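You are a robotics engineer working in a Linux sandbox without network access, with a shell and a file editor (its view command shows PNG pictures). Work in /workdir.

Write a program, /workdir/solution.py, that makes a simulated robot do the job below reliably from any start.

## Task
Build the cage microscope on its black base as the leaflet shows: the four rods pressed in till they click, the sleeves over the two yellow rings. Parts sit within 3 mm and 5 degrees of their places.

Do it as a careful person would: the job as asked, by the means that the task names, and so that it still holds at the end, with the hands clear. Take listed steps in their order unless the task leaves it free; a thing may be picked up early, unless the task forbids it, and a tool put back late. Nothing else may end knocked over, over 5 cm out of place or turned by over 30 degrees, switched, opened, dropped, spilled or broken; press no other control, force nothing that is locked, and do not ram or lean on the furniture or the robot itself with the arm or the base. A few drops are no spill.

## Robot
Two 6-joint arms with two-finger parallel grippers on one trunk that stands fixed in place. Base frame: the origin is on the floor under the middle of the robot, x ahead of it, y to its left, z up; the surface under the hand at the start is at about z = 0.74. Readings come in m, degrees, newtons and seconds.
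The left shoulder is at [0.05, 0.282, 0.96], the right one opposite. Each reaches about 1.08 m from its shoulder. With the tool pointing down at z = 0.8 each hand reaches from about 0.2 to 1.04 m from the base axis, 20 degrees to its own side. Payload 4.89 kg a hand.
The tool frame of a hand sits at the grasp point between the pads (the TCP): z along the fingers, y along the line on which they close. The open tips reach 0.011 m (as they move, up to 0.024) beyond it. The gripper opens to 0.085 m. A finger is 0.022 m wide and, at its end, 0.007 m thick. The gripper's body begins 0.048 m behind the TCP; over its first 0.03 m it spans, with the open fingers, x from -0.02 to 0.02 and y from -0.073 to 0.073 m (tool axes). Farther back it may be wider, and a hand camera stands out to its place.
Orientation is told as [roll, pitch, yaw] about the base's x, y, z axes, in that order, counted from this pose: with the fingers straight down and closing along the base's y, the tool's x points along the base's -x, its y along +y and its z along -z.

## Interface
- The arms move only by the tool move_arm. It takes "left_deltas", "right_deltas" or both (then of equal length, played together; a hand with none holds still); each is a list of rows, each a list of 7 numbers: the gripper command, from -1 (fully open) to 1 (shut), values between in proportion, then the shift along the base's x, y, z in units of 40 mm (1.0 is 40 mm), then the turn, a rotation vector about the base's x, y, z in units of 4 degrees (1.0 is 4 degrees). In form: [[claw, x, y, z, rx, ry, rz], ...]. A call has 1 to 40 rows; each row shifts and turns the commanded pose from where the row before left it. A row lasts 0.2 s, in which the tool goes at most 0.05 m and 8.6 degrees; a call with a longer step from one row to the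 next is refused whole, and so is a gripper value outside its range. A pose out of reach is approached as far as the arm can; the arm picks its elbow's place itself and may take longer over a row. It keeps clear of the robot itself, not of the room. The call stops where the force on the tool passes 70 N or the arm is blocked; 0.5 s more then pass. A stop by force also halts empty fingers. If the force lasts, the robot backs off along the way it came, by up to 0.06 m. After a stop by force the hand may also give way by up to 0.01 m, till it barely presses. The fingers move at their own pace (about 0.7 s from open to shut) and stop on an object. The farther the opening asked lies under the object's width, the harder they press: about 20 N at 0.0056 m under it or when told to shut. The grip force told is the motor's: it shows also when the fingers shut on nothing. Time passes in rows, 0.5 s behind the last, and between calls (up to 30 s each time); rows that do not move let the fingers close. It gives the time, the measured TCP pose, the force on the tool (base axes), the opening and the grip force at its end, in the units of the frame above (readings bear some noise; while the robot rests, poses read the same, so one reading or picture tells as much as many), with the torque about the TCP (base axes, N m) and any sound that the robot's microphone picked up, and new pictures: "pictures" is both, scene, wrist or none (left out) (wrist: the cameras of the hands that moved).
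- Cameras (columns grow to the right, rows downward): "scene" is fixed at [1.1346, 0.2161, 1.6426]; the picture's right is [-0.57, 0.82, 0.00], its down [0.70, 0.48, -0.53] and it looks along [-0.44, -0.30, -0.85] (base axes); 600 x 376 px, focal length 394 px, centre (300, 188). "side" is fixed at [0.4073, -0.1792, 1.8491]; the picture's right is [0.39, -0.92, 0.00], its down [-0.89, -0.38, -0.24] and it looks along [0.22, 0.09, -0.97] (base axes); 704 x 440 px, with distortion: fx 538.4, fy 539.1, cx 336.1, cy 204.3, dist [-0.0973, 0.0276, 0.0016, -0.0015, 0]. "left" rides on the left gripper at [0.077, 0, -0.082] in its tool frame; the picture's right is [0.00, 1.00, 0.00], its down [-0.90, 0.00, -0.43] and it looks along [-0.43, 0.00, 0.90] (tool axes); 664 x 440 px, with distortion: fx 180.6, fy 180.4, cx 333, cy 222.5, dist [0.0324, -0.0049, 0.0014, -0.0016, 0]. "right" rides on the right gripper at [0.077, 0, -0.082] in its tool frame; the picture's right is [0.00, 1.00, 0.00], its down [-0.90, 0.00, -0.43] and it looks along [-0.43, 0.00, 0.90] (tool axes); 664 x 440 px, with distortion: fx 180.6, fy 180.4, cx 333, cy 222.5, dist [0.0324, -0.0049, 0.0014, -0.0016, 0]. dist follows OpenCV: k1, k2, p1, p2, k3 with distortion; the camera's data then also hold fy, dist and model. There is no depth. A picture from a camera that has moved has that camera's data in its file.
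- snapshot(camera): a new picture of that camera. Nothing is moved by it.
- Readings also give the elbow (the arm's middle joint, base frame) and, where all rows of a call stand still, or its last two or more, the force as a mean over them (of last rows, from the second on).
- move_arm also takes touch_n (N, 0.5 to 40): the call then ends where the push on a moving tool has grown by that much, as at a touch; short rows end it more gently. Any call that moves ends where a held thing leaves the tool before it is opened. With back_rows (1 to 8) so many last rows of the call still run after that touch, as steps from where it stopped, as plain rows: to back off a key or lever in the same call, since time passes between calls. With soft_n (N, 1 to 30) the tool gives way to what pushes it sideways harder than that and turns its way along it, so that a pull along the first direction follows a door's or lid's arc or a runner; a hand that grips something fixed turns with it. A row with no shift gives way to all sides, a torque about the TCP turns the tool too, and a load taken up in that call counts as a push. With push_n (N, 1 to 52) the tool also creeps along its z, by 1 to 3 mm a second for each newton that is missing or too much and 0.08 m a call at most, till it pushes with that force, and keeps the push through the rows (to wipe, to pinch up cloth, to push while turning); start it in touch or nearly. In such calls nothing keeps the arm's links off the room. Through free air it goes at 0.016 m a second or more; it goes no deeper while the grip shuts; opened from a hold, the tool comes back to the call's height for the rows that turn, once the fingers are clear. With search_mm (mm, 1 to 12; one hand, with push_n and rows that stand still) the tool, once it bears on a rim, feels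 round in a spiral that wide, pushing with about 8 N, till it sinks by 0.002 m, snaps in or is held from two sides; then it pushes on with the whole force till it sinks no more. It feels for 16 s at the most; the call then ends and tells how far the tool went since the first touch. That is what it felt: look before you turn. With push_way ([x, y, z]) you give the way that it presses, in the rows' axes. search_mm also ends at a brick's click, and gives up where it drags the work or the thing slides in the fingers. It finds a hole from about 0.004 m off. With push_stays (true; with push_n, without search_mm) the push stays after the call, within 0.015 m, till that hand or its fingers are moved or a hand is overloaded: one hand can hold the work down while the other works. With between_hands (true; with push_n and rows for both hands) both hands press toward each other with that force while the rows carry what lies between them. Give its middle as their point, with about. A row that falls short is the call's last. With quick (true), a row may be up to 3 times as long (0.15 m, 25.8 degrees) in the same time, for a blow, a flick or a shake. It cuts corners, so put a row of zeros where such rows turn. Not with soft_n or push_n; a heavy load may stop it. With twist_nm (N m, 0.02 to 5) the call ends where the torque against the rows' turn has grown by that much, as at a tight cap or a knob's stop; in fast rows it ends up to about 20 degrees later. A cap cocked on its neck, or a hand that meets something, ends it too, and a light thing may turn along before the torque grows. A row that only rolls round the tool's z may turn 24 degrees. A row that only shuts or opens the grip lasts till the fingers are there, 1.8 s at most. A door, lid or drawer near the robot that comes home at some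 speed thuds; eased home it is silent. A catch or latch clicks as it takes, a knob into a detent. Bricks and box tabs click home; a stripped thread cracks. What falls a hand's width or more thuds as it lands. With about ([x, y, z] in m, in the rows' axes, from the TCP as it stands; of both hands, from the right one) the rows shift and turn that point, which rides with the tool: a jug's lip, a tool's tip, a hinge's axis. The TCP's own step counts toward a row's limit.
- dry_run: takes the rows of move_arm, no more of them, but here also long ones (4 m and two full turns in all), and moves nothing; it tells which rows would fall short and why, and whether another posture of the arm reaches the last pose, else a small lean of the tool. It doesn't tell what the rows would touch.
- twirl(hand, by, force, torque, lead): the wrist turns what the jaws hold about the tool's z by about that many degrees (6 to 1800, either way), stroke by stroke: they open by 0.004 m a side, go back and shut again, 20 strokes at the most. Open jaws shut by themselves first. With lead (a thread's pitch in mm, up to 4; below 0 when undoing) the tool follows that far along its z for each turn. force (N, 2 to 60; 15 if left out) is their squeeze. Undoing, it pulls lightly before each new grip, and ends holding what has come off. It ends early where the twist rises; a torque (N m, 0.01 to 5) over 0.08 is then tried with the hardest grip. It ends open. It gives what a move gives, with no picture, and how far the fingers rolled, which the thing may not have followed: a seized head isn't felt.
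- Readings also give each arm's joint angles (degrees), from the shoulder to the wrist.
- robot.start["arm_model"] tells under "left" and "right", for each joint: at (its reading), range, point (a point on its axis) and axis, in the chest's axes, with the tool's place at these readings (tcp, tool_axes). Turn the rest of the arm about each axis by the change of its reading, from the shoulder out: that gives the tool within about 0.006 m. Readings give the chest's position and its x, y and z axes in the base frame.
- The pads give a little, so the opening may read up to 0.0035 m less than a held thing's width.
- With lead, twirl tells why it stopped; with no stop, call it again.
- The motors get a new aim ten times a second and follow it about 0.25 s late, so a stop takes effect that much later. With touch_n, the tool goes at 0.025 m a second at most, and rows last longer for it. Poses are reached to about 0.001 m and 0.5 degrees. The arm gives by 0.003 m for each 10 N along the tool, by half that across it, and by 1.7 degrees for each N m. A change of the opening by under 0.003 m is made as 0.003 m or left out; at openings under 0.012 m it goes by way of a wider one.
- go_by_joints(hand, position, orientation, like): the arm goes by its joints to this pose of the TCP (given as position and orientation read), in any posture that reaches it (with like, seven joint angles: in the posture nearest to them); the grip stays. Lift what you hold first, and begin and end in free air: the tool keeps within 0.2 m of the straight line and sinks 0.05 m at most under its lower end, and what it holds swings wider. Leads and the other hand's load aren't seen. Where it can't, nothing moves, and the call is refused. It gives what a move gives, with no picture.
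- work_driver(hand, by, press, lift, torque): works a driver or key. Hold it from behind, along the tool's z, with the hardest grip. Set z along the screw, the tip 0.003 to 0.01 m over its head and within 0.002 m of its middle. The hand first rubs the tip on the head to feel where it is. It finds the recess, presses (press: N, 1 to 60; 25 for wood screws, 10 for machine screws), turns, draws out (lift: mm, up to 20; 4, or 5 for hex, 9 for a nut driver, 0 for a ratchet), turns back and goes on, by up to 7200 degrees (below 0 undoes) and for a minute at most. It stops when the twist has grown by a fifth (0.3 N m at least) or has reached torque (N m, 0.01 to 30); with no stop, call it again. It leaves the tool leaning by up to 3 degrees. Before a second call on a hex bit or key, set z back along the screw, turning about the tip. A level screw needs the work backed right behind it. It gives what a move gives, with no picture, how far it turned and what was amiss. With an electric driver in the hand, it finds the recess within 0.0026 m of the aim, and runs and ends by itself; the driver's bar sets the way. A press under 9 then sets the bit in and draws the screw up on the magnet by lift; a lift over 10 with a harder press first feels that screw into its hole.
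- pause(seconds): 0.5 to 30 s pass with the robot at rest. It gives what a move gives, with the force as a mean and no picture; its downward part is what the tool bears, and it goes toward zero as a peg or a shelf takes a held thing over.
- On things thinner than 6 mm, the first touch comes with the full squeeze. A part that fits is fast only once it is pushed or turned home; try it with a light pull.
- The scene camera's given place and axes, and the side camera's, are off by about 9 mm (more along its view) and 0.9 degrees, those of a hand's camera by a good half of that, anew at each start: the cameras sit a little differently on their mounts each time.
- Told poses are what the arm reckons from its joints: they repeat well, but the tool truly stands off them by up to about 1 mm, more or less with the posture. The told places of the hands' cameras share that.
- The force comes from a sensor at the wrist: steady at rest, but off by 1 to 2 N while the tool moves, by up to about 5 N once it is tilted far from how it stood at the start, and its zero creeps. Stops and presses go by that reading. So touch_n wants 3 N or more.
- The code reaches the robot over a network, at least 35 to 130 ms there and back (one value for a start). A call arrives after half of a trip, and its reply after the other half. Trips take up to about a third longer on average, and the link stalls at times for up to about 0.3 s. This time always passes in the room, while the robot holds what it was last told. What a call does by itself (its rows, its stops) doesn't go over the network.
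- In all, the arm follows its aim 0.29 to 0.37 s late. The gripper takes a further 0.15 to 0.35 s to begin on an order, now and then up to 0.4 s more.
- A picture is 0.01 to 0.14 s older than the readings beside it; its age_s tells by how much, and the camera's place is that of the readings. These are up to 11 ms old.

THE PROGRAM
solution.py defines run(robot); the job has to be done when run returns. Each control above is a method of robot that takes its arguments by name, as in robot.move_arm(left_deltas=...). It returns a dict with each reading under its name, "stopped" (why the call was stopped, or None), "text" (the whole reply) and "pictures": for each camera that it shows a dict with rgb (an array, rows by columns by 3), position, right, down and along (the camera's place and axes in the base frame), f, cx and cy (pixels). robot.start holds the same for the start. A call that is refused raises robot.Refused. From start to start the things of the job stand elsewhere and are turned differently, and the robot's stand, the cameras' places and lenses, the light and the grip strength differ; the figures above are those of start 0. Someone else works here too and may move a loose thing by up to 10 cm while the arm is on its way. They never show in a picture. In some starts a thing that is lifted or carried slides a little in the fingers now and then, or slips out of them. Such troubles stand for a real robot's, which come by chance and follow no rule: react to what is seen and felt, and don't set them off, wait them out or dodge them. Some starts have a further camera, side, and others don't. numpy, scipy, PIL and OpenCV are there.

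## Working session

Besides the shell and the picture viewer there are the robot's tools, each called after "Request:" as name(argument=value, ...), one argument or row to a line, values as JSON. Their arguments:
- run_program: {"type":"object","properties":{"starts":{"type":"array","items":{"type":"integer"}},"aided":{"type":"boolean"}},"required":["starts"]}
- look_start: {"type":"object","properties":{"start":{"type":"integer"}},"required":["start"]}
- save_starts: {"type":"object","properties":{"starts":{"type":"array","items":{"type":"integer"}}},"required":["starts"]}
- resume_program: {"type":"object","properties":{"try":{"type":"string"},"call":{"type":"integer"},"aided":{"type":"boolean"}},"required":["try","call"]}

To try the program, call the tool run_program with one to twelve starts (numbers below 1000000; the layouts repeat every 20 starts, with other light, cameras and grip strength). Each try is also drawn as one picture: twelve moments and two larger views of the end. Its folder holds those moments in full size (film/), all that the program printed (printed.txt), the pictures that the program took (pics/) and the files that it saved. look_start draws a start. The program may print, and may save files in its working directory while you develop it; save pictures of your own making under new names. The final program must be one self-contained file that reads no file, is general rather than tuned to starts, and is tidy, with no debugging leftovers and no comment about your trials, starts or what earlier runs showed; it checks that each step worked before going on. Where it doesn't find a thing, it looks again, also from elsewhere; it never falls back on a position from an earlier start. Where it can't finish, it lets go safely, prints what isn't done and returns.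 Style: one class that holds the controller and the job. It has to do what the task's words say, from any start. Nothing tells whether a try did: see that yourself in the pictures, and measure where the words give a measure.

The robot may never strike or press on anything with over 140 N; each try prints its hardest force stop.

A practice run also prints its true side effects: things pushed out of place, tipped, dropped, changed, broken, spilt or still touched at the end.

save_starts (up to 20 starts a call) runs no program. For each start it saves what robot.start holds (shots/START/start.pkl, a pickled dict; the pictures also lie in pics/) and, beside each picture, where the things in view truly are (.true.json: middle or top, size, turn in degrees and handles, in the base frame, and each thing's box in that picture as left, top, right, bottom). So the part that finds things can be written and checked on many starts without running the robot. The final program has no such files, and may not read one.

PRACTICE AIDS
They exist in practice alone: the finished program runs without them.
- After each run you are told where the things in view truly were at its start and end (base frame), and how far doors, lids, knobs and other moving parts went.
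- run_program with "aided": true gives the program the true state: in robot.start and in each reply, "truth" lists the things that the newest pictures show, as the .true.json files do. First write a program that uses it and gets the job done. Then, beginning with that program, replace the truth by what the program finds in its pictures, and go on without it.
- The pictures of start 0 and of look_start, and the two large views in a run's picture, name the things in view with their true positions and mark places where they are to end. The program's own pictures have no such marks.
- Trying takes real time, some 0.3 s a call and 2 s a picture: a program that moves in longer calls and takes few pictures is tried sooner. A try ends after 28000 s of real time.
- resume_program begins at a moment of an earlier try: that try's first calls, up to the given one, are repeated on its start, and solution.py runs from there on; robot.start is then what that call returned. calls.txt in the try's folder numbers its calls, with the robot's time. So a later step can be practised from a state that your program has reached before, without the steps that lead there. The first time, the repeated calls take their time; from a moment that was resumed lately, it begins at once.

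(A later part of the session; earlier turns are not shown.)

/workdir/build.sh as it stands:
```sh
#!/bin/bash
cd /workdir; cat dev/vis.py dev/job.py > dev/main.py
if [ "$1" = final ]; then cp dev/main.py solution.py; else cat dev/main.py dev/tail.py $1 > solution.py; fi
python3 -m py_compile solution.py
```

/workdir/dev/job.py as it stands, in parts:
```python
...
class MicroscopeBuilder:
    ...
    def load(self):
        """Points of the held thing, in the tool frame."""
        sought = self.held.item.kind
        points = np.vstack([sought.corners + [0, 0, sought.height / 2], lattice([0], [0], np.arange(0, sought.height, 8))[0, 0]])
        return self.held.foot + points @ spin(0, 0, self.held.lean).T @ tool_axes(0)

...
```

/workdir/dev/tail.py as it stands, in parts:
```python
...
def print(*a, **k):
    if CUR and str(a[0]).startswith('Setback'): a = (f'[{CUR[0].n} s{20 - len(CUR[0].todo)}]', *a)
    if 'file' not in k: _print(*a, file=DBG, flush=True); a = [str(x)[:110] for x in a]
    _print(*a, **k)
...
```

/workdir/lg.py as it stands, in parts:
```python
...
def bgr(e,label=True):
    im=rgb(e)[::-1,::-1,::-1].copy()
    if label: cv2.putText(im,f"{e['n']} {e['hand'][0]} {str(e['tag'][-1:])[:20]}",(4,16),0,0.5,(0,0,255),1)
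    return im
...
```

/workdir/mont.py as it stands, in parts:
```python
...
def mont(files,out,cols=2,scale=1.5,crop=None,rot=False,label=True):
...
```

```bash
cd /workdir && sed -n 1,430p dev/job.py
```

```text
# ---------------------------------------------------------------- ways to hold things

def bearings(item):
    """The thing's pose told in each way that has its y axis about level, so that fingers can close along it."""
    axes = spin(*upended(item)[3:])
    for turn, flip in product(range(0, 360, item.kind.period or 15), (0, 180) if item.kind.two_ended else (0,)):
        turned = axes @ spin(turn, 0, flip)
        if abs(turned[2, 1]) < 0.6:
            angles = Rotation.from_matrix(turned).as_euler('ZXY', degrees=True).round(3)
            if abs(angles[0]) <= 125 and (abs(angles[2]) < 135 or not item.kind.two_ended):
                yield changed(item, pose=np.r_[item.pose[:3], angles])


def rough_bearings(item):
    """The thing taken for a plain block, from every side that the fingers can span."""
    body, heading = placed(item.kind.corners, item.pose), upended(item)[3] * has_heading(item)
    for yaw in np.arange(-120, 120, 15) + heading % 15:
        low, high = (body @ spin(yaw)).min(0), (body @ spin(yaw)).max(0)
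        if high[1] - low[1] < 75:
            yield changed(item, kind=block(*(high - low)), pose=np.r_[spin(yaw) @ (low + high) / 2, yaw, 0, 0], rough=True)


def grasp(item, pitch, station=0):
    """The tool's pose for taking a thing by its wide end, or a rod at a station from its middle, clear of its support."""
    width, height, bite = item.kind.width, item.kind.height, item.kind.bite
    if abs(item.pose[5]) < 30:
        station = height / 2 - bite + 8
    elif item.name != 'rod':
        station = max(height / 2 - min(bite, 16) + 4, 14.5 - height / 2)
    angles = (*item.pose[3:5], pitch)
    position = item.pose[:3] + station * axis_of(item) - (tip_reach(width) - 8) * tool_axes(*angles)[:, 2]
    fingers = np.vstack([hand_blocks(gap)[:4].reshape(-1, 3) for gap in (width, width + 11)])
    support = placed(item.kind.corners, item.pose)[:, 2].min() + min(1.5, width / 15)
    sunk = max(support - position[2] - (fingers @ tool_axes(*angles)[2]).min(), 0)
    return np.r_[position + sunk * spin(*angles[:2])[:, 2], angles]


def purchase(item, pose):
    """What length of the thing's wide end lies between the pads at this pose of the tool."""
    piece, height = item.kind.shape[0], item.kind.height
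    line = placed(lattice([0], [0], np.arange(piece.bottom, piece.top, 0.25) - height / 2)[0, 0], item.pose)
    x, _, z = ((line - pose[:3]) @ tool_axes(*pose[3:])).T
    return 0.25 * np.sum((np.abs(x) < 11) & (np.abs(tip_reach(item.kind.width) - 16 - z) < 16))


def best_rest(item, lean):
    """The tilt nearest upright at which a thing held at this lean can be set down, and the tool's pitch for that."""
    for tilt, sign in product(item.kind.tilts, (1, -1)):
        pitch = (sign * tilt - lean + 180) % 360 - 180
        if abs(pitch - np.clip(pitch, *PITCHES)) < 0.5 + 0.16 * tilt:
            return sign * tilt, np.clip(pitch, *PITCHES)
    return 180, 0


def grips(item):
    """The ways to take a thing, each with the trouble it makes. Rough ones only serve to get it out of a tight spot."""
    pitches, ways = (0, -20, 20, 35, *PITCHES), []
    for held, pitch, station in product(bearings(item), pitches, (-35, -55, -15, 10) if item.name == 'rod' else (0,)):
        pose, (_, roll, tilt) = grasp(held, pitch, station), held.pose[3:]
        if item.name != 'rod':
            regrasps = (tilt != 0 or pitch != 0) + round(abs(best_rest(item, tilt - pitch)[0]) / 90)
        elif abs(tilt - pitch) < 30 if abs(tilt) < 30 else 42 < abs(tilt - pitch) < 138:
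            regrasps = int((roll, tilt, pitch) != (0, 90, 0) or station > -35)
        else:
            continue
        trouble = 100 * max(4 - purchase(held, pose), 0) + 130 * regrasps + 2 * abs(roll) + 40 * (station == -55)
        ways.append(Record(held=held, pose=pose, gap=round(held.kind.width + 11), trouble=trouble, ready=not regrasps))
    extra = min(way.trouble for way in ways) + 220
    for held, pitch, shift in product(rough_bearings(item), pitches, (0, -7, 7)):
        pose = grasp(held, pitch) + shift * np.r_[spin(held.pose[3])[:, 0], 0, 0, 0]
        askew = abs((held.pose[3] - upended(item)[3] + 45) % 90 - 45) * has_heading(item)
        ways.append(Record(held=held, pose=pose, gap=round(held.kind.width + 6), trouble=extra + 3 * (askew + abs(shift)), ready=False))
    return ways


# ---------------------------------------------------------------- the robot and its job

class MicroscopeBuilder:
    """Drives the two arms and builds the microscope. A step that goes wrong raises RuntimeError and is tried again."""

    def __init__(self, robot):
        self.robot, self.state = robot, robot.start
        self.troubles = RuntimeError, LookupError, robot.Refused
        self.shoulder = {hand: np.add(self.state['arm_model'][hand]['point'][0], self.state['chest position']) * 1e3
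                         for hand in PARKED}
        self.gap = {hand: 85 for hand in PARKED}
        self.mount = {hand: np.zeros(6) for hand in PARKED}
        self.base = {hand: pose_at((680, -80), DECK) for hand in PARKED}
        self.aim, self.trim = {}, {}
        self.things, self.doubts, self.tried = [], [], []
        self.held, self.clicked = None, False
        self.todo = list(STEPS)
        self.hand = 'right'
        for hand in PARKED:
            self.adopt_pose(hand)

    # ------------------------------------------------------------ readings and plain moves

    def tool(self, hand=None):
        hand = hand or self.hand
        turn = Rotation.from_euler('xyz', self.state[hand + '_orientation'], degrees=True).as_matrix()
        return np.array(self.state[hand + '_position']) * 1e3, turn * [-1, 1, -1]

    def force(self):
        return np.array(self.state.get(self.hand + '_mean force', self.state[self.hand + '_ft_force']))

    def opening(self):
        return self.state[self.hand + '_finger_gap'] * 1e3

    def here(self, z=None):
        pose = self.aim[self.hand].copy()
        pose[2] = pose[2] if z is None else z
        return pose

    def adopt_pose(self, hand):
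        """Takes the measured pose as the aim."""
        position, axes = self.tool(hand)
        self.aim[hand] = np.r_[position, Rotation.from_matrix(axes * [-1, 1, -1]).as_euler('ZXY', degrees=True)]
        self.trim[hand] = np.zeros(6)

    def play(self, rows, **options):
        """Sends rows of shifts and turns to the working hand. True if they ended at a touch that was asked for."""
        claw = 1 - 2 * self.gap[self.hand] / 85
        rows = [[claw, *map(float, row / [40, 40, 40, 4, 4, 4])] for row in rows]
        self.state = self.robot.move_arm(**{self.hand + '_deltas': rows}, pictures='none', **options)
        why, text = self.state['stopped'], self.state['text']
        self.clicked |= any(line.startswith('heard') and 'snap' in line for line in text.splitlines())
        if why and 'as much as was asked' in why:
            return True
        if why or 'out of reach' in text or 'would meet' in text:
            self.adopt_pose(self.hand)
            raise RuntimeError(why or 'the arm fell short of its aim')
        return False

    def move(self, *path, step=30, rest=1, touch=None):
        """Goes through the poses in rows of step mm at most. With touch (N), stops at a touch and returns True."""
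        hand, rows = self.hand, []
        for start, goal in zip((self.here(), *path), path):
            count = int(max(1, np.ceil(np.linalg.norm((goal - start)[:3]) / step - 1e-6),
                            np.ceil(np.linalg.norm((goal - start)[3:]) / 7)))
            poses = np.linspace(start, goal, count + 1)
            rows += [np.r_[(b - a)[:3], turn_between(tool_axes(*a[3:]), tool_axes(*b[3:]))]
                     for a, b in zip(poses, poses[1:])]
        rows[0], self.trim[hand] = rows[0] + self.trim[hand], np.zeros(6)
        rows += [np.zeros(6)] * (0 if touch else rest)
        self.aim[hand] = np.array(goal, float)
        for first in range(0, len(rows), 40):
            if self.play(rows[first:first + 40], **({'touch_n': touch} if touch else {})):
                way = unit((goal - start)[:3])
                self.aim[hand][:3] += way * ((self.tool()[0] - goal[:3]) @ way)
                return True
        if np.linalg.norm(self.force()) < 1.8:
            position, axes = self.tool()
            error = np.r_[goal[:3] - position, turn_between(axes, tool_axes(*goal[3:]))]
            scatter = np.repeat([0.5, 0.25], 3)
            self.trim[hand] = np.clip(error - 0.7 * np.clip(error, -scatter, scatter), -1.5, 1.5)
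        return False

    def rise(self, by, **options):
        return self.move(self.here() + by * UP, **options)

    def grip(self, gap):
        """Sets the opening; 0 shuts the fingers on what is between them."""
        gap = round(min(gap, 85))
        if gap != self.gap[self.hand]:
            self.gap[self.hand] = gap
            self.play([np.zeros(6)] * 2)

    def look(self):
        picture = self.robot.snapshot(camera=self.hand)['pictures'][self.hand]
        return make_view(picture, self.mount[self.hand], self.tool(), self.opening(), self.base[self.hand])

    # ------------------------------------------------------------ the room, and ways through it

    def beyond_reach(self, hand, pose):
        """How much too far from the shoulder a pose is."""
        wrist = pose[:3] - 242 * tool_axes(*pose[3:])[:, 2] - self.shoulder[hand]
        reach = np.sqrt(max(813 ** 2 - wrist[2] ** 2, 0)) + 100 - 1.2 * np.hypot(*pose[4:])
        return np.linalg.norm(wrist[:2]) - np.hypot(reach, 134)

    def strain(self, hand, pose):
        """How far a pose is out of a hand's range: too far from its shoulder, or too near where the other hand parks."""
        return max(self.beyond_reach(hand, pose), 250 - apart(pose, PARKED[OTHER[hand]]))

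    def within_reach(self, pose):
        outward = unit(pose[:2] - self.shoulder[self.hand][:2])
        return np.r_[pose[:2] - outward * max(self.beyond_reach(self.hand, pose), 0), pose[2:]]

    def lift(self, by):
        self.move(self.within_reach(self.here() + by * UP), step=12)

    def heights(self, margin, without=None):
        return height_map([item for item in self.things if item is not without], self.base['right'], margin)

    @staticmethod
    def depth(points, pose, height_at, floor=TABLE):
        """How far points of the tool frame would stick into things at this pose; below 0 they are clear."""
        points = pose[:3] + points @ tool_axes(*pose[3:]).T
        return (np.maximum(height_at(points), floor) - points[:, 2]).max()

    def travel(self, goal):
        """Goes to the goal, or as near above it as is clear. What is held is carried low over the table."""
        start, height_at, hand = self.here(), self.heights(10), hand_points(round(self.opening()))

        def lowest(pose):
            if not self.held:
                return pose[2] + self.depth(hand, pose, height_at, LOOSE_TOP) + 12
            leeway = 45 if self.held.item.name == 'rod' else 12
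            return pose[2] + max(self.depth(hand, pose, height_at) + 12, self.depth(self.load(), pose, height_at) + leeway)

        path = np.linspace(start, goal, int(max(apart(start, goal) / 22, np.abs(goal - start)[3:].max() / 6)) + 2)
        needed = np.array([lowest(pose) for pose in path])
        z = np.max([needed, np.r_[needed[1:], 0], np.r_[0, needed[:-1]]], axis=0)
        z = np.maximum(z, min(start[2], goal[2]) if self.held else path[:, 2])
        path[:, 2] = np.minimum(np.maximum.accumulate(z), np.maximum.accumulate(z[::-1])[::-1])
        path = [self.within_reach(pose) for pose in [*path, pose_at(goal, max(goal[2], needed[-1]), *goal[3:])]]
        self.move(*(path if path[0][2] > start[2] else path[1:]), step=25 if self.held else 35)

    def use(self, hand):
        """Makes this the working hand, with the other one out of its way."""
        for other, place in PARKED.items():
            if other != hand and np.abs(self.aim[other] - place).max() > 5:
                self.hand = other
                self.travel(np.array(place, float))
        self.hand = hand

    def use_for(self, point):
        """Makes a hand that has this point well within its reach the working hand, and opens it wide."""
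        self.use(min(PARKED, key=lambda hand: max(self.strain(hand, pose_at(point, 900)), -70) + (hand != self.hand)))
        self.grip(85)

    def look_from(self, xy, z, yaw=0):
        """A view with the camera at this place, or as near as the arm gets."""
        self.travel(np.r_[np.r_[xy, z] - tool_axes(yaw) @ [77, 0, -82], yaw, 0, 0])
        return self.look()

    # ------------------------------------------------------------ finding things

    def locate_base(self):
        self.use('right')
        for xy in ((600, -70), (520, -70), (600, -220), (600, 80)):
            self.move(self.here(1000), pose_at(xy, 1000, pitch=-15))
            base, match = find_base(self.look())
            if match > 0.6:
                self.base = {hand: base for hand in PARKED}
                self.things = [resting('base', base, TABLE, base[3])]
                self.things[0].loose = False
                return
        raise RuntimeError('the base is nowhere to be seen')

    def survey(self, hand, spots=((-130, 120), (-130, 360), (0, 360), (0, 120))):
        """Views from above of this hand's half of the bay."""
        self.use(hand)
        self.grip(85)
        side = 1 if hand == 'left' else -1
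        return [self.look_from(self.base[hand][:2] + [x, side * y], 1012) for x, y in spots]

    def calibrate_hand(self, hand):
        """Learns from the rings how the camera sits and where this arm has the base. Returns its survey."""
        views = self.survey(hand)
        close, middle = [], self.base[hand][:2]
        self.move(self.within_reach(pose_at(middle, self.here()[2])))
        for turn in (0, 20, -20):
            for back, z, yaw in ((0, 820, -90), (0, 820, 0), (0, 820, 90), (77, 850, 90), (77, 850, 0), (77, 850, -90)):
                self.travel(pose_at(middle + back * spin(yaw + turn)[:2, 0], z, yaw + turn))
                close.append(self.look())
            mount, base, misfit = calibrate(close + views, self.base[hand])
            if misfit < 0.4:
                self.mount[hand], self.base[hand] = mount, base
                self.move(self.within_reach(self.here(930)))
                return [mounted(view, mount) for view in views]
        raise RuntimeError(f'the {hand} camera does not make out the yellow rings')

    def loose(self, name):
        return [item for item in self.things if item.name == name and item.loose]

    def lacking(self, name):
        wanted = 1 if name in ('rack', 'stand') else sum(step.name == name for step in self.todo)
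        return max(wanted - len(self.loose(name)), 0)

    def discard(self, item):
        self.things = [other for other in self.things if other is not item]

    def ruled_out(self, item):
        """Whether such a thing is known at this place already, or has too often failed to be there."""
        spent = [(other, 1) for other in self.loose(item.name)] + self.doubts
        return sum(doubt for other, doubt in spent
                   if other.name == item.name and np.linalg.norm((item.pose - other.pose)[:3]) < 20) >= 1

    def supports(self):
        return [item for item in self.things if item.name in ('base', 'rack', 'stand') or 'plate' in item.name]

    def uncluttered(self, views, sought=None):
        """The views less the known things, but for the one sought and those that others can lie on."""
        spared = [sought, *self.supports()]
        clutter = bodies_of([item for item in self.things if not any(item is other for other in spared)])
        return [masked(view, clutter) for view in views]

    def ground(self):
        grid = level_grid(*(BAY + self.base['right'][:2]), 2.5, TABLE)
        grid[..., 2] = height_map(self.supports(), self.base['right'], 0)(grid)
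        return grid

    def plausible(self, found):
        """The things found that score fairly and have their cores clear of the leaflet, the base and the rack."""
        height_at = height_map([item for item in self.things if item.name in ('base', 'rack')], self.base['right'], 0)
        cores = [placed(0.6 * item.kind.corners, item.pose) for item in found]
        return [item for item, core in zip(found, cores) if item.score > 0.25 and (height_at(core) < core[:, 2]).all()
                and item.pose[0] < self.base['right'][0] + BAY[1, 0] - 16]

    def find_standing(self, views, names, least):
        """Takes up the lacking things of these kinds that plainly stand on the table."""
        views, ground = self.uncluttered(views), self.ground()
        found = [item for name in names if self.lacking(name) for item in sightings(views, name, ground, fallen=False)]
        for item in sorted(found, key=lambda item: -item.score):
            if item.score > least and self.lacking(item.name) and self.heights(2)(item.pose) <= TABLE:
                self.things.append(item)

    def find_standing_rods(self, views, least):
        holes = [(spot_on(rack.pose, place), RACK_FLOOR) for rack in self.loose('rack') for place in RACK_HOLES]
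        holes += [(spot_on(self.base['right'], step.place), step.seat) for step in self.todo[:1] if step.name == 'rod']
        for rod in (resting('rod', *hole) for hole in holes):
            near = nearest_views(views, rod.pose)
            if self.lacking('rod') and len(near) > 1 and not self.ruled_out(rod):
                if fit(near, rod, ridge_score, (3, 3, 0), rounds=2).score > least:
                    self.things.append(rod)

    def find_fallen(self, views, name):
        """Looks closely at the likeliest places for a lacking thing that may rest anywhere and anyhow."""
        views, ground = self.uncluttered(views), self.ground()
        hunches = fallen_rods(views, ground) if name == 'rod' else sightings(views, name, ground, fallen=True)
        hunches = sorted(self.plausible(hunches), key=lambda item: -item.score)
        for _ in range(3):
            hunches = [item for item in hunches if not self.ruled_out(item)]
            if hunches and self.lacking(name):
                self.inspect(hunches[0])

    def inspect(self, hunch):
        """Looks at a hunch from three sides. A place that shows nothing is not looked at again."""
        self.things.append(hunch)
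        try:
            self.use_for(hunch.pose)
            views = []
            for yaw in (-80, 0, 80):
                self.travel(pose_at(hunch.pose, hunch.pose[2] + 60, yaw))
                views.append(self.look())
        finally:
            self.discard(hunch)
        floors = np.unique(height_map(self.supports(), self.base['right'], 0)(hunch.pose[:2] + circle(12)).round())
        found = [item for item in self.plausible(identify(self.uncluttered(views), hunch, floors)) if item.evidence > 5]
        self.things += found[:1]
        if not found:
            self.doubts.append((hunch, 1))

    def take_stock(self, views):
        """Strikes the things that the views show to be gone from their places, and seeks all that are lacking."""
        for item in [item for item in self.things if item.loose and not socketed(item)]:
            near = nearest_views(self.uncluttered(views, item), item.pose)
            if len(near) > 1 and slide(near, item, presence(item), 3, 2).score < 0.5 * item.score:
                self.discard(item)
        if self.lacking('rack'):
            self.things = [item for item in self.things if not (item.loose and socketed(item))]
        self.find_standing(views, ('rack', 'stand'), 0.5)
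        self.find_standing_rods(views, 0.5)
        for name in PARTS:
            if self.lacking(name):
                self.find_fallen(views, name)

    def search(self, name, point=None):
        """Looks round a point, then all over the bay and again from elsewhere, till no such thing is lacking."""
        if point is not None:
            self.use_for(point)
            self.take_stock([self.look_from(point[:2] + offset, 985) for offset in ((-70, -70), (-70, 70), (30, 0))])
        for spots in (((-130, 120), (-130, 360), (0, 360), (0, 120)), ((-190, 30), (-190, 240), (-60, 450), (50, 240), (50, 30))):
            if self.lacking(name):
                self.take_stock(self.survey('left', spots) + self.survey('right', spots))

    def find(self, name):
        """A loose thing of this kind: one that has fallen first, else the nearest to the base."""
        if not self.loose(name):
            self.doubts = []
        for _ in range(3):
            if not self.loose(name):
                self.search(name)
        if not self.loose(name):
            raise LookupError(f'no {name} is to be seen')
        goal = self.shoulder['right'] if name == 'rod' else self.base['right']
        return min(self.loose(name), key=lambda item: (stands(item), apart(item.pose, goal)))

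    # ------------------------------------------------------------ taking things

    def held_axis(self):
        """The way that the held thing's top points, in the tool frame."""
        return tool_axes(0).T @ spin(0, 0, self.held.lean)[:, 2]

    def load(self):
        """Points of the held thing, in the tool frame."""
        sought = self.held.item.kind
        points = np.vstack([sought.corners + [0, 0, sought.height / 2], lattice([0], [0], np.arange(0, sought.height, 8))[0, 0]])
        return self.held.foot + points @ spin(0, 0, self.held.lean).T @ tool_axes(0)

    def foot(self):
        position, axes = self.tool()
        return position + axes @ self.held.foot

    def pose_with_foot_at(self, xy, z, yaw, tilt=0):
        angles = yaw, 0, (tilt - self.held.lean + 180) % 360 - 180
        axes = self.tool()[1] if np.abs(self.here()[3:] - angles).max() < 0.01 else tool_axes(*angles)
        return np.r_[np.r_[xy[:2], z] - axes @ self.held.foot, angles]

    def entry(self, hand, step):
        """The upright tool's pose with a step's part just over the place where it enters."""
        sought = KINDS[step.name]
        yaw = self.base[hand][3] + 45 * np.sign(step.place[0] * step.place[1])
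        z = step.rim + 35 + sought.height - sought.bite + tip_reach(sought.width)
        return pose_at(spot_on(self.base[hand], step.place), z, yaw)

    def reaches(self, hand, step):
        return self.beyond_reach(hand, self.entry(hand, step)) < (-10 if step.name == 'rod' else 0)

    def plan_grasp(self, item, step):
        """The hand and the grip that leave most room and make least trouble."""
        plans = []
        for way, (hand, side) in product(grips(item), (('left', 1), ('right', -1))):
            beyond = max(self.strain(hand, way.pose + 35 * UP), 0)
            across = max((self.base[hand][1] - way.pose[1]) * side, 0)
            handed_on = way.ready and not self.reaches(OTHER[hand] if item.name == 'rod' else hand, step)
            failures = sum(np.abs(way.pose - former).max() < 20 for former in self.tried)
```

```bash
cd /workdir && sed -n 430,850p dev/job.py
```

```text
            failures = sum(np.abs(way.pose - former).max() < 20 for former in self.tried)
            cost = way.trouble + 300 * beyond + 250 * failures + 100 * handed_on + 5 * (hand != self.hand)
            plans.append((cost + across / 10 + abs(way.pose[3]) / 10 + abs(way.pose[5]) / 2, hand, way))
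        maps = [(self.heights(margin, item), weight) for margin, weight in ((0, 600), (2, 200), (4, 60), (8, 30))]
        maps.append((height_map([other for other in self.things if not movable(other)], self.base['right'], 0), 2000))
        best = np.inf, None, None
        for cost, hand, way in sorted(plans, key=lambda plan: plan[0]):
            for height_at, weight in maps:
                if cost < best[0]:
                    cost += weight * np.clip(self.depth(hand_points(way.gap), way.pose, height_at) / 2, 0, 1)
            best = min(best, (cost, hand, way), key=lambda plan: plan[0])
        return best[1:]

    def close_on(self, item, pitch):
        """Shuts the fingers on a thing and notes how it sits in them."""
        position, axes = self.tool()
        self.grip(0)
        if item.rough and self.opening() > 4:
            item.kind.width = self.opening()
        if abs(self.opening() - item.kind.width) > 1.2:
            self.doubts.append((item, 1 if socketed(item) else 0.5))
            raise RuntimeError(f'the fingers missed the {item.name}')
        foot = item.pose[:3] - axis_of(item) * item.kind.height / 2
        self.held = Record(item=item, foot=(foot - position) @ axes * [1, 0, 1], lean=item.pose[5] - pitch, unsure=False)

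    def holds(self):
        return self.held and abs(self.opening() - self.held.item.kind.width) < 2

    def check_hold(self):
        if not self.holds():
            raise RuntimeError(f'the {self.held.item.name} has left the fingers')

    def make_room(self, item, step):
        """Moves the loose parts aside that even the best grip on a thing would meet."""
        _, way = self.plan_grasp(item, step)

        def meets(things):
            return self.depth(hand_points(way.gap), way.pose, height_map(things, self.base['right'], 0)) > 1

        for other in [other for other in self.things if movable(other) and other is not item]:
            if meets([other]) and not meets([]):
                self.pick(other, step)
                self.set_down()

    def pick(self, item, step):
        """Takes a thing from where it rests, going by a close view of it. True if it needs no other grip after."""
        hand, way = self.plan_grasp(item, step)
        self.use(hand)
        self.grip(way.gap)
        self.tried.append(way.pose)
        self.travel(way.pose + 35 * UP)
        self.discard(item)
        views = [self.look()]
        seen = slide(views, item, presence(item), 7, 3)
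        if seen.score < 0.4 * item.score or np.linalg.norm(np.cross((seen.pose - item.pose)[:3], axis_of(item))) > 5:
            self.tried.pop()
            self.doubts.append((item, 0.5))
            raise RuntimeError(f'the {item.name} is not where it was')
        seen = refine(views, seen).pose
        for pose in (way.pose, way.held.pose):
            pose[:3] = seen[:3] + spin(seen[3] - item.pose[3]) @ (pose - item.pose)[:3]
            pose[3] += seen[3] - item.pose[3]
        away = np.r_[spin(*way.pose[3:5])[:, 2], 0, 0, 0]
        if self.move(way.pose + 25 * away, step=5, touch=6) or self.move(way.pose, step=5, touch=5):
            if self.here()[2] > way.pose[2] + 2:
                raise RuntimeError(f'something is in the way to the {item.name}')
            self.rise(0.7)
        if item.name == 'rod':  # so thin a thing is only caught with the tips right down on its support
            self.rise(-4, step=1, touch=3)
        self.close_on(way.held, way.pose[5])
        self.tried.pop()
        self.move(self.here() + 20 * away, step=10)
        self.check_hold()
        return way.ready

    def grip_rod(self, rod, yaw):
        """Comes down over a standing rod, the tool leaning as the rod does, and shuts the fingers on it."""
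        pose = grasp(thing('rod', np.r_[rod.pose[:3], yaw, rod.pose[4:]]), rod.pose[5])
        self.move(pose_at(pose, self.here()[2], *pose[3:]))
        if self.move(pose, step=5, touch=5):
            raise RuntimeError('something is in the way to the rod')
        self.close_on(rod, rod.pose[5])

    def draw_rod(self, rod, hand):
        """Draws a rod from the rack."""
        self.use(hand)
        self.grip(24)
        views = []
        for yaw in (70, 0):
            self.travel(pose_at(rod.pose, ROD_TOP + 36, yaw))
            views.append(self.look())
        rack = self.find('rack')
        seen = slide(views, rack, colour_score, 5, 2)
        if seen.score < 0.4 * rack.score:
            raise RuntimeError('the rack is not where it was')
        rack.pose = refine(views, seen).pose
        hole = min((spot_on(rack.pose, place) for place in RACK_HOLES), key=lambda xy: apart(xy, rod.pose))
        top = fit(views, resting('rod', hole, RACK_FLOOR), edge_score, (6, 6, 0), rounds=4, steps=15, above=ROD_TOP - 8)
        lean = (top.pose[0] - hole[0]) / (ROD_TOP - RACK_TOP + 10)
        self.discard(rod)
        self.grip_rod(thing('rod', pose_at(hole + [47 * lean, 0], rod.pose[2], pitch=np.degrees(lean))), 0)
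        self.rise(45, step=10)
        self.check_hold()

    def hand_over(self):
        """Turns a rod that is held across the fingers upright, with the tool level, and gives its top to the other hand."""
        giver, yaw = self.hand, -30 if self.hand == 'left' else 30
        self.travel(pose_at(HANDOVER, 900, yaw))
        self.move(pose_at(HANDOVER, HANDOVER[2], yaw), pose_at(HANDOVER, HANDOVER[2], yaw, 0, -90), rest=2)
        self.check_hold()
        held, rod = self.held, resting('rod', self.foot(), self.foot()[2])
        self.hand, self.held, above = OTHER[giver], None, rod.pose[2] + 105
        try:
            self.grip(24)
            self.move(self.here(above), pose_at(rod.pose, above))
            self.grip_rod(rod, 0)
        except RuntimeError:
            self.grip(24)
            self.move(self.here(above), pose_at(PARKED[self.hand], above))
            self.hand, self.held = giver, held
            raise
        self.hand, self.held.unsure = giver, True
        try:
            self.grip(24)
            self.move(self.here() - 50 * np.r_[spin(yaw)[:, 0], 0, 0, 0], np.array(PARKED[giver], float))
        finally:
            self.hand = OTHER[giver]
        self.check_hold()

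    # ------------------------------------------------------------ setting things down

    def release(self, item, loose=True):
        """Lets go of the held thing, which then rests as given."""
        held, self.held = self.held.item, None
        self.things.append(changed(item, score=min(held.score, 0.7), loose=loose))
        self.grip(max(held.kind.width + 5, 14))

    def lower_to(self, z, press=5):
        """Lowers the held thing till its foot is at this height or meets something. True at a touch."""
        if self.foot()[2] - z > 14 and self.rise(z + 10 - self.foot()[2], step=3, touch=press + 3):
            return True
        return self.rise(z - self.foot()[2], step=1, touch=press)

    def free_spots(self):
        """Spots on the table that both hands reach, the roomiest and nearest first."""
        grid = level_grid(*(self.base['right'][:2] + [(-170, -260), (100, 260)]), 10, TABLE)
        room = cv2.distanceTransform((self.heights(4)(grid) <= TABLE).astype(np.uint8), cv2.DIST_L2, 5) * 10
        worth = np.minimum(room, 75) - apart(grid, self.here()) / 30
        return [spot for spot in grid.reshape(-1, 3)[np.argsort(-worth.ravel())][:400]
                if all(self.strain(hand, pose_at(spot, 900)) < -20 for hand in PARKED)]

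    def roomiest(self, spots, poses_for):
        """The spot and yaw at which the hand is clear in all poses that poses_for(spot, yaw) gives, and the load in the first."""
        points, height_at = hand_points(round(self.held.item.kind.width + 11)), self.heights(6)
        best = np.inf, None, None
        for spot, yaw in product(spots, (0, 30, -30, 60, -60, 90, -90, 120, -120)):
            poses = poses_for(spot, yaw)
            cost = max(self.depth(self.load(), poses[0], height_at) - 3, *(self.depth(points, pose, height_at) - 3 for pose in poses),
                       *(self.strain(self.hand, pose + 35 * UP) + 15 for pose in poses))
            best = min(best, (cost, spot, yaw), key=lambda choice: choice[0])
            if cost <= 0:
                break
        return best

    def set_down(self):
        """Sets the held thing on a free spot, as near upright as the wrist allows and ready to be taken again."""
        item, lean = self.held.item, self.held.lean
        if item.name == 'rod' and abs(item.pose[5]) < 30 and not item.rough:
            return self.return_rod()
        tilt, pitch = best_rest(item, lean)
        sunk = self.depth(self.load(), pose_at(MIDDLE, TABLE, pitch=pitch), lambda points: TABLE)
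        middle = self.held.foot + self.held_axis() * item.kind.height / 2

        def poses_for(spot, yaw):
            first = pose_at(spot[:2] - (tool_axes(yaw, 0, pitch) @ middle)[:2], TABLE + sunk, yaw, 0, pitch)
            return first, grasp(resting(item.name, spot, TABLE, yaw, tilt), np.clip(tilt, *PITCHES))

        _, spot, yaw = self.roomiest(self.free_spots()[::3], poses_for)
        pose = poses_for(spot, yaw)[0]
        self.travel(pose + 20 * UP)
        self.check_hold()
        if not self.move(pose + 8 * UP, step=4, touch=5):
            self.move(pose - 4 * UP, step=1, touch=3)
        self.release(resting(item.name, spot, TABLE, yaw, tilt))
        self.lift(LOOSE_TOP + 10 - TABLE)
        if item.rough:
            self.things.pop()
            self.search(item.name, spot)

    # ------------------------------------------------------------ fitting things together

    def feel(self, xy, rim, doubt=0.9):
        """Gets the held thing's foot into its fit at xy: comes down on the rim, then hops to the likeliest spot left."""
        yaw = self.here()[3]
        for above in (12, 8):
            self.move(self.pose_with_foot_at(xy, rim + above, yaw), step=12)
        if not self.rise(-12, step=1, touch=4):
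            return
        self.settle_on(rim)
        top = self.foot()[2]
        offsets = level_grid((-6, -6), (6.01, 6.01), 0.1, 0)
        odds = (1 + (((offsets @ spin(yaw))[..., :2] / (doubt, 0.5)) ** 2).sum(-1) / 3) ** -2.5
        for hop in range(int(24 * doubt)):
            odds *= 1 - 0.9 * np.exp(-(apart(offsets, self.foot()[:2] - xy) / 0.55) ** 4)
            best = offsets.reshape(-1, 3)[cv2.GaussianBlur(odds, (0, 0), 3.5).argmax(), :2]
            over = self.pose_with_foot_at(xy + best, top + 1.5, yaw)
            detour = over + [2 * (-1) ** hop, 2 * (-1) ** (hop // 2), 0, 0, 0, 0]
            self.move(*[self.here(over[2])] * 2, detour, over, over, *(over - down * UP for down in (1, 2, 3, 4)), rest=2)
            self.check_hold()
            if self.foot()[2] < top - 0.7:
                self.rise(-3, step=1, rest=2)
                if self.foot()[2] < top - 3:
                    return
        raise RuntimeError(f'the {self.held.item.name} does not go in')

    def settle_on(self, z, slack=2):
        """The held thing's foot touches at this height. True if that shows it to have slid in the fingers."""
        slid = self.foot()[2] - z
        if abs(slid) > slack:
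            self.held.foot -= slid * self.held_axis()
        return abs(slid) > 2

    def sight_rod(self):
        """Looks at the held rod over the bare table, and corrects where its foot is and how it leans."""
        self.travel(self.pose_with_foot_at(self.free_spots()[0], TABLE + 45, self.here()[3]))
        self.check_hold()
        ahead, axes = -spin(self.here()[3])[:, 0], self.tool()[1]
        offset = foot_offset(self.look(), self.foot(), ahead)
        self.held.lean += np.degrees(offset / np.linalg.norm(self.held.foot - [0, 0, 12]))
        self.held.foot += offset * ahead @ axes
        self.held.unsure = True

    def enter_rod(self, hole, middle, face, yaw):
        """Puts the held rod into a hole. A touch on the face beside the hole tells how far it stands out of the fingers."""
        beside = hole + 14 * unit(hole - middle[:2])
        self.travel(self.pose_with_foot_at(beside, face + 45, yaw))
        self.check_hold()
        self.move(self.pose_with_foot_at(beside, face + 45, yaw))
        if not self.rise(-55, step=2.5, touch=4):
            raise RuntimeError('the rod does not reach down to its hole')
        askew = self.settle_on(face, slack=0) or self.held.unsure
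        self.rise(12)
        if askew:
            self.sight_rod()
            self.travel(self.pose_with_foot_at(hole, face + 45, yaw))
        self.feel(hole, face, 1.6 if askew else 0.9)

    def leave_rod(self, hole, floor, loose=True):
        self.release(resting('rod', hole, floor), loose)
        self.move(self.here(ROD_TOP + 40), step=15)

    def return_rod(self):
        """Puts the held rod into the rack's empty hole that is nearest to the right arm."""
        rack = self.find('rack')
        holes = [spot_on(rack.pose, place) for place in RACK_HOLES]
        hole = min((xy for xy in holes if all(apart(xy, rod.pose) > 10 for rod in self.loose('rod'))),
                   key=lambda xy: apart(xy, self.shoulder['right']))
        self.enter_rod(hole, rack.pose, RACK_TOP, 0)
        self.lower_to(RACK_FLOOR - 2)
        self.leave_rod(hole, RACK_FLOOR)

    def press_rod(self, step):
        """Presses the held rod, which stands in its hole, till it clicks."""
        self.clicked = False
        self.lower_to(step.seat - 2, press=6)
        for _ in range(25):
            if self.clicked or self.force()[2] > 55:
                break
            self.rise(-3, step=1, rest=2)
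        self.rise(max(self.force()[2], 0) / 2, rest=2)
        if not self.clicked and not self.rise(6, step=1, touch=4):
            raise RuntimeError('the rod has not clicked in')
        self.leave_rod(spot_on(self.base[self.hand], step.place), step.seat, loose=False)

    def fetch_rod(self, step):
        """Gets a rod upright into a hand that reaches its hole, from the rack or from where it fell."""
        hand = 'left' if self.reaches('left', step) else 'right'
        for _ in range(6):
            rod = self.find('rod')
            if stands(rod):
                self.draw_rod(rod, hand if self.beyond_reach(hand, pose_at(rod.pose, ROD_TOP + 36)) < -12 else 'left')
            else:
                self.make_room(rod, step)
                if self.pick(rod, step):
                    self.hand_over()
            if abs(self.held.lean) < 30 and not self.held.item.rough and self.reaches(self.hand, step):
                return
            self.set_down()
        raise RuntimeError('no hand gets a rod to its hole')

    def fit_rod(self, step):
        """Puts a rod in its hole and presses it home. One that hung askew gets a straight grip for that."""
        hole = spot_on(self.base['right'], step.place)
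        if not any(stands(rod) and apart(rod.pose, hole) < 5 for rod in self.loose('rod')):
            self.fetch_rod(step)
            entry = self.entry(self.hand, step)
            self.enter_rod(entry[:2], self.base[self.hand], DECK, entry[3])
            if not self.held.lean:
                return self.press_rod(step)
            self.lower_to(step.seat - 2, press=4)
            self.leave_rod(entry[:2], step.seat)
        self.use(self.hand if self.reaches(self.hand, step) else OTHER[self.hand])
        self.grip(24)
        entry = self.entry(self.hand, step)
        self.travel(pose_at(entry, ROD_TOP + 36, entry[3]))
        self.discard(min(self.loose('rod'), key=lambda rod: apart(rod.pose, hole)))
        self.grip_rod(resting('rod', entry, step.seat), entry[3])
        self.press_rod(step)

    def fetch(self, step):
        """Gets the step's part upright into an upright hand that reaches its place."""
        for _ in range(6):
            self.make_room(self.find(step.name), step)
            if self.pick(self.find(step.name), step) and self.reaches(self.hand, step):
                return
            self.set_down()
        raise RuntimeError(f'no hand gets the {step.name} to its place')

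    def lower_into(self, step):
        """Brings the held part to its place and lowers it to its seat, or as far as the rods let the hand down."""
        entry = self.entry(self.hand, step)
        xy, yaw = entry[:2], entry[3]
        self.travel(self.pose_with_foot_at(xy, step.rim + 20, yaw))
        self.check_hold()
        lowest = step.seat - 2
        if any(item.name == 'rod' and not item.loose for item in self.things):
            lowest = max(lowest, ROD_TOP - PALM + 1.5 - self.held.foot[2])
        if lowest < step.rim - 4:
            self.feel(xy, step.rim)
        else:
            for above in (8, 4):
                self.move(self.pose_with_foot_at(xy, lowest + above, yaw), step=10)
        self.lower_to(lowest)
        self.check_hold()
        if self.foot()[2] > (step.seat + 4 if lowest < step.seat else lowest + 10):
            raise RuntimeError(f'the {step.name} sticks above its seat')

    def fit_part(self, step):
        """Puts a part in its seat and sees that it is there. One that slips right over its place may well be."""
        self.fetch(step)
        entry, sought = self.entry(self.hand, step), KINDS[step.name]
        try:
            self.lower_into(step)
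        except RuntimeError:
            if self.holds() or apart(self.here(), entry) > 10:
                raise
        self.held = None
        self.grip(sought.width + 5)
        self.lift(45)
        part = changed(resting(step.name, entry, step.seat, self.base[self.hand][3]), loose=False)
        for turn in (0, 25, -25):
            if turn:
                self.travel(pose_at(entry, self.here()[2], entry[3] + turn))
            if shows_seated(self.look(), part):
                return self.things.append(part)
        raise RuntimeError(f'the {step.name} does not show in its seat')

    # ------------------------------------------------------------ the job

    def recover(self, step):
        """Frees the hand after a setback, and looks for what has been lost or moved."""
        where = self.tool()[0]
        if self.holds():
            self.lift(25)
            self.set_down()
        else:
            self.held = None
            self.grip(KINDS[step.name].width + 11)
            self.lift(35)
            self.search(step.name, where)

    def build(self):
        self.locate_base()
        views = self.calibrate_hand('right') + self.calibrate_hand('left')
        self.find_standing(views, ('rack', 'stand'), 0.5)
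        self.find_standing_rods(views, 0.15)
        self.find_standing(views, [name for name in PARTS if name != 'rod'], 0.56)
        self.take_stock(views)
        while self.todo:
            step = self.todo[0]
            for attempt in range(12):
                try:
                    if attempt:
                        self.recover(step)
                    (self.fit_rod if step.name == 'rod' else self.fit_part)(step)
                    break
                except RuntimeError as setback:
                    print(f'Setback: {setback}.')
            else:
                raise RuntimeError(f'the {step.name} could not be fitted')
            self.todo.pop(0)
            self.doubts, self.tried = [], []

    def withdraw(self):
        """Sets down what is still held, if need be right where it is, and takes the hands clear."""
        with suppress(*self.troubles):
            if self.holds():
                self.lift(25)
                self.set_down()
        with suppress(*self.troubles):
            if self.holds():
                self.rise(TABLE - self.foot()[2], step=3, touch=4)
                self.release(self.held.item)
        with suppress(*self.troubles):
            self.held = None
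            self.use(None)

    def run(self):
        try:
            self.build()
            print('The microscope is built.')
        except self.troubles as trouble:
            print(f'Stopped: {trouble}. Not done:', ', '.join(step.name for step in self.todo))
        self.withdraw()


def run(robot):
    MicroscopeBuilder(robot).run()
```

```bash
cd /workdir && cat dev/tail.py lg.py ck.py ed.py; ls runs | tail -30
```

```text
# DEBUG
import pickle, time, traceback
np.set_printoptions(precision=1, suppress=True, linewidth=200)
cv2.setNumThreads(1)
DBG = open('dbg.txt', 'w')
_print = print
CUR = []
def print(*a, **k):
    if CUR and str(a[0]).startswith('Setback'): a = (f'[{CUR[0].n} s{20 - len(CUR[0].todo)}]', *a)
    if 'file' not in k: _print(*a, file=DBG, flush=True); a = [str(x)[:110] for x in a]
    _print(*a, **k)
class Debug(MicroscopeBuilder):
    def __init__(self, robot):
        self.log = []; self.n = 0; self.tag = []; self.truth = None; CUR.append(self)
        super().__init__(robot)
    def say(self, *a):
        print(f"[{self.n} t{self.state['time_s']:.0f} {(self.hand or '-')[0]}]", *a, flush=True, file=DBG)
    def play(self, rows, **o):
        self.n += 1
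        try: return super().play(rows, **o)
        except RuntimeError: self.say('at', self.here(), self.tag, self.force(), round(self.opening(), 1), [l[:200] for l in self.state['text'].splitlines() if 'out of reach' in l or 'would meet' in l]); raise
        finally:
            h = [l for l in self.state['text'].splitlines() if l.startswith('heard')]
            if h: self.say(*h)
    def look(self):
        self.n += 1
        r = self.robot.snapshot(camera=self.hand); pic = r['pictures'][self.hand]
        self.truth = r.get('truth')
        self.log.append(dict(n=self.n, pic={k: (cv2.imencode('.png', v)[1] if k == 'rgb' else v) for k, v in pic.items()}, hand=self.hand, mount=self.mount[self.hand], tool=self.tool(), gap=self.opening(), base=self.base[self.hand], truth=self.truth, tag=list(self.tag), step=20 - len(self.todo),
                             held=self.held and (self.held.item.name, self.held.foot.copy(), self.held.lean), things=self.listing(),
                             memo=dict(aim=dict(self.aim), trim=dict(self.trim), gap=dict(self.gap), mount=dict(self.mount), base=dict(self.base))))
        return make_view(pic, self.mount[self.hand], self.tool(), self.opening(), self.base[self.hand])
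    def listing(self): return [(t.name, t.pose.copy(), None, t.loose, t.score) for t in self.things]
    def brief(self, t): return f'{t.name} {t.pose} s{t.score:.2f} e{getattr(t, "evidence", 0):.0f}'
def wrap(name, after=None):
    f = getattr(MicroscopeBuilder, name)
    def g(self, *a, **k):
        tag = self.tag; tag.append(name)
        try:
            n = self.n; r = f(self, *a, **k)
            if after: after(self, n, r, *a)
            return r
        finally: tag.pop()
    setattr(Debug, name, g)
wrap('calibrate_hand', lambda s, n, r, h: s.say('cal', s.mount[h], s.base[h][:4]))
wrap('take_stock', lambda s, n, r, *a: s.say('stock', {k: s.lacking(k) for k in KINDS if k != 'base' and s.lacking(k)}))
wrap('inspect', lambda s, n, r, h, *a: s.say('inspect', s.brief(h), '->', 'decoy' if s.doubts and s.doubts[-1][0] is h else s.brief(s.things[-1])))
wrap('pick', lambda s, n, r, *a: s.say('picked', 'ROUGH' * s.held.item.rough, s.held.item.name, s.held.item.pose, s.here()[3:], s.held.foot, round(s.opening(), 1)))
wrap('draw_rod', lambda s, n, r, *a: s.say('drew rod', s.held.item.pose, s.held.foot))
wrap('sight_rod', lambda s, n, r, *a: s.say('sighted', s.held.foot, round(s.held.lean, 1)))
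wrap('feel', lambda s, n, r, xy, *a: s.say('  in after', s.n - n - 3, s.foot()[:2] - xy, s.held.foot))
wrap('lower_to', lambda s, n, r, z: s.say('  down', r, round(s.foot()[2] - z, 1), s.force()))
_into = MicroscopeBuilder.lower_into
def into(self, step):
    try: return _into(self, step)
    except RuntimeError as e: self.say('at lower_into', e, self.here(), self.holds()); raise
Debug.lower_into = into
for name in ('fit_part', 'search', 'survey', 'travel', 'enter_rod'): wrap(name)
for name in ('set_down', 'return_rod', 'recover', 'hand_over'): wrap(name, lambda s, n, r, *a, name=name: s.say('did', name, s.here(), s.brief(s.things[-1])))
_seated = shows_seated
def shows_seated(view, part):
    r = _seated(view, part)
    if not r: CUR[0].say('NOT seated', part.name)
    return r
def run(robot):
    x = Debug(robot); t = time.process_time()
    try: x.run()
    except Exception: traceback.print_exc(file=__import__('sys').stdout)
    print('cpu', round(time.process_time() - t))
    pickle.dump(x.log, open('log.pkl', 'wb'))
import pickle,glob,numpy as np,cv2,sys
sys.path.insert(0,'/workdir/dev')
np.set_printoptions(precision=1,suppress=True,linewidth=200)
import vis
from mont import mont
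NAME={'lamp puck':'lamp','opal diffuser':'diffuser','short cage sleeve':'short sleeve','long cage sleeve':'long sleeve','green cage plate':'green plate','red cage plate':'red plate','blue cage plate':'blue plate','specimen cell':'cell','cage objective':'objective','draw tube':'draw tube','cage eyepiece':'eyepiece','eyepiece cover':'cover'}
def load(run): return pickle.load(open(glob.glob(f'/workdir/runs/{run}*/log.pkl')[0],'rb'))
def rgb(e): return cv2.imdecode(e['pic']['rgb'],1)
def view(e): return vis.make_view({**e['pic'],'rgb':rgb(e)},e['mount'],e['tool'],e['gap'],e['base'])
def things(e):
    out=[]
    for name,pose,rest,loose,score in e['things']:
        t=vis.thing(name,pose) if len(pose)==6 else vis.resting(name,pose,pose[2],pose[3],0 if rest=='upright' else 90)
        t.loose=loose; t.score=score; t.sure=rest is True; out.append(t)
    return out
def bgr(e,label=True):
    im=rgb(e)[::-1,::-1,::-1].copy()
    if label: cv2.putText(im,f"{e['n']} {e['hand'][0]} {str(e['tag'][-1:])[:20]}",(4,16),0,0.5,(0,0,255),1)
    return im
def overlay(v,item,half=40,S=4,dots=True,at=None,text=''):
    m=vis.project(v,item.pose[:3] if at is None else np.array(at,float)).astype(int)-half; m=np.clip(m,-590,900)
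    im=np.pad(v.rgb-6,((600,900),(600,900),(0,0)))[m[1]+600:m[1]+600+2*half,m[0]+600:m[0]+600+2*half,::-1]
    im=cv2.resize((255*(im/255)**.8).astype(np.uint8),None,fx=S,fy=S,interpolation=cv2.INTER_CUBIC)
    if dots and item:
        c=vis.contour(v,item); px=vis.project(v,vis.placed(c.points,item.pose))
        for p,w,k in zip(px,c.coloured,c.crisp):
            if w or k: cv2.circle(im,tuple(int(q) for q in((p-m+.5)*S-.5).round()),1,(0,0,255) if w else (255,255,0),-1)
    im=im[::-1,::-1].copy(); cv2.putText(im,text,(2,12),0,0.4,(255,0,255),1); return im
def crop(e,p,half=50,S=4): return overlay(view(e),None,half,S,at=p,text=str(e['n']))
def show(L,ns,cols=2,scale=1): mont([bgr(e) for e in L if e['n'] in ns],'/workdir/v/a.png',cols,scale)
if __name__=='__main__':
    L=load(sys.argv[1]); a,b=int(sys.argv[2]),int(sys.argv[3]); ns=[e['n'] for e in L if a<=e['n']<=b]; print(ns); show(L,ns,2,float(sys.argv[4]) if len(sys.argv)>4 else 1)
"""usage: ck.py RUNPREFIX : end state from the last truth in the log + setbacks"""
import sys,glob,re
from lg import *
for d in sorted(glob.glob(f'/workdir/runs/{sys.argv[1]}_*')):
    print('==',d.split('/')[-1])
    for l in open(d+'/dbg.txt'):
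        if re.search('Setback|inspect|did |sighted|Stopped|Error|\\] at |stock \\{.+\\}|heard: (?!snap)|dropp|ROUGH|NOT seated|DROP',l) or re.search(r'in after (\d\d|[7-9])',l): print('  ',l.rstrip()[:int(sys.argv[2]) if len(sys.argv)>2 else 170])
class F:
    def __init__(s,p): s.p=p; s.s=open(p).read()
    def rep(s,a,b):
        assert s.s.count(a)==1,(s.s.count(a),a); s.s=s.s.replace(a,b); s.save()
    def between(s,a,b,new):
        i=s.s.index(a); j=s.s.index(b,i); s.s=s.s[:i]+new+s.s[j:]; s.save()
    def save(s): open(s.p,'w').write(s.s)
024_start28
024_start37
024_start42
024_start43
024_start45
025_start101
025_start102
025_start103
025_start104
026_start101
026_start106
027_start101
028_start101
028_start106
029_start46
029_start47
029_start48
029_start49
029_start50
029_start51
029_start52
029_start53
030_start105
030_start108
030_start109
030_start111
031_start105
031_start112
031_start113
031_start114
```

```bash
cd /workdir && cp dev/job.py dev/job_v2d.py && cp dev/vis.py dev/vis_v2d.py && ./build.sh final && export OMP_NUM_THREADS=1 OPENBLAS_NUM_THREADS=1 && grep -n "draw tube" runs/031_start114/dbg.txt | head -20; python3 - <<'E'
from lg import *
L=load('031_start114')
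ims=[]
for e in L:
    if e['n'] in (555,572,601,985):
        print(e['n'],e['tag'],e['hand'],e['tool'][0],e['gap'],[ (t['name'],t.get('middle') ) for t in (e['truth'] or []) if 'tube' in t['name']])
        ims.append(bgr(e))
mont(ims,'v/a.png',2,1)
E
```

```text
4:[60 t158 l] inspect draw tube [728.8  54.2 754.9  16.9   0.   90. ] s0.79 e0 -> draw tube [728.2  54.4 754.9  17.5   0.   90. ] s0.82 e118
92:[555 s17] Setback: the draw tube is not where it was.
93:[569 t1313 l] inspect draw tube [727.8  54.5 754.9  18.3   0.   90. ] s0.84 e0 -> draw tube [728.4  54.4 754.9  17.6   0.   90. ] s0.52 e82
95:[569 t1313 l] did recover [727.8  54.5 817.   80.    0.    0. ] draw tube [728.4  54.4 754.9  17.6   0.   90. ] s0.52 e82
96:[572 s17] Setback: the draw tube is not where it was.
97:[586 t1359 l] inspect draw tube [669.8  30.9 786.3   0.    0.  180. ] s0.42 e0 -> decoy
98:[592 t1390 l] inspect draw tube [633.3  21.5 786.3   0.    0.  180. ] s0.32 e0 -> decoy
99:[598 t1415 l] inspect draw tube [694.   32.9 774.9 182.2   0.   90. ] s0.30 e0 -> draw tube [728.   54.5 755.3  17.3   1.3  90.4] s0.79 e62
101:[598 t1415 l] did recover [694.   32.9 847.3  80.    0.    0. ] draw tube [728.   54.5 755.3  17.3   1.3  90.4] s0.79 e62
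102:[601 s17] Setback: the draw tube is not where it was.
103:[615 t1464 l] inspect draw tube [628.4 -24.  774.9 269.9   0.   90. ] s0.40 e0 -> decoy
104:[621 t1489 l] inspect draw tube [628.4   5.3 774.9  89.1   0.   90. ] s0.33 e0 -> decoy
105:[627 t1514 l] inspect draw tube [694.6  33.9 774.9 185.1   0.   90. ] s0.30 e0 -> draw tube [728.   54.4 754.9  17.1  21.7  90.8] s0.78 e60
107:[627 t1514 l] did recover [694.6  33.9 843.1  80.    0.    0. ] draw tube [728.   54.4 754.9  17.1  21.7  90.8] s0.78 e60
108:[630 s17] Setback: the draw tube is not where it was.
109:[644 t1565 l] inspect draw tube [694.   32.7 774.9 182.2   0.   90. ] s0.30 e0 -> draw tube [728.1  54.5 754.6  17.4  27.1  90.3] s0.78 e62
111:[644 t1565 l] did recover [694.   32.7 847.3  80.    0.    0. ] draw tube [728.1  54.5 754.6  17.4  27.1  90.3] s0.78 e62
112:[647 s17] Setback: the draw tube is not where it was.
113:[661 t1618 l] inspect draw tube [693.8  33.  774.9 182.2   0.   90. ] s0.29 e0 -> draw tube [728.3  54.4 754.5  17.9  -4.6  89.9] s0.79 e61
115:[661 t1618 l] did recover [693.8  33.  847.3  80.    0.    0. ] draw tube [728.3  54.4 754.5  17.9  -4.6  89.9] s0.79 e61
555 ['fit_part', 'pick'] left [739.7  69.7 839.9] 41.6 [('draw tube', None)]
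572 ['fit_part', 'pick'] left [740.   69.5 839.4] 40.9 [('draw tube', None)]
601 ['fit_part', 'pick'] left [739.2  69.5 839.8] 40.5 [('draw tube', None)]
985 ['fit_part', 'pick'] left [739.3  70.  839.9] 40.9 [('draw tube', None)]
```

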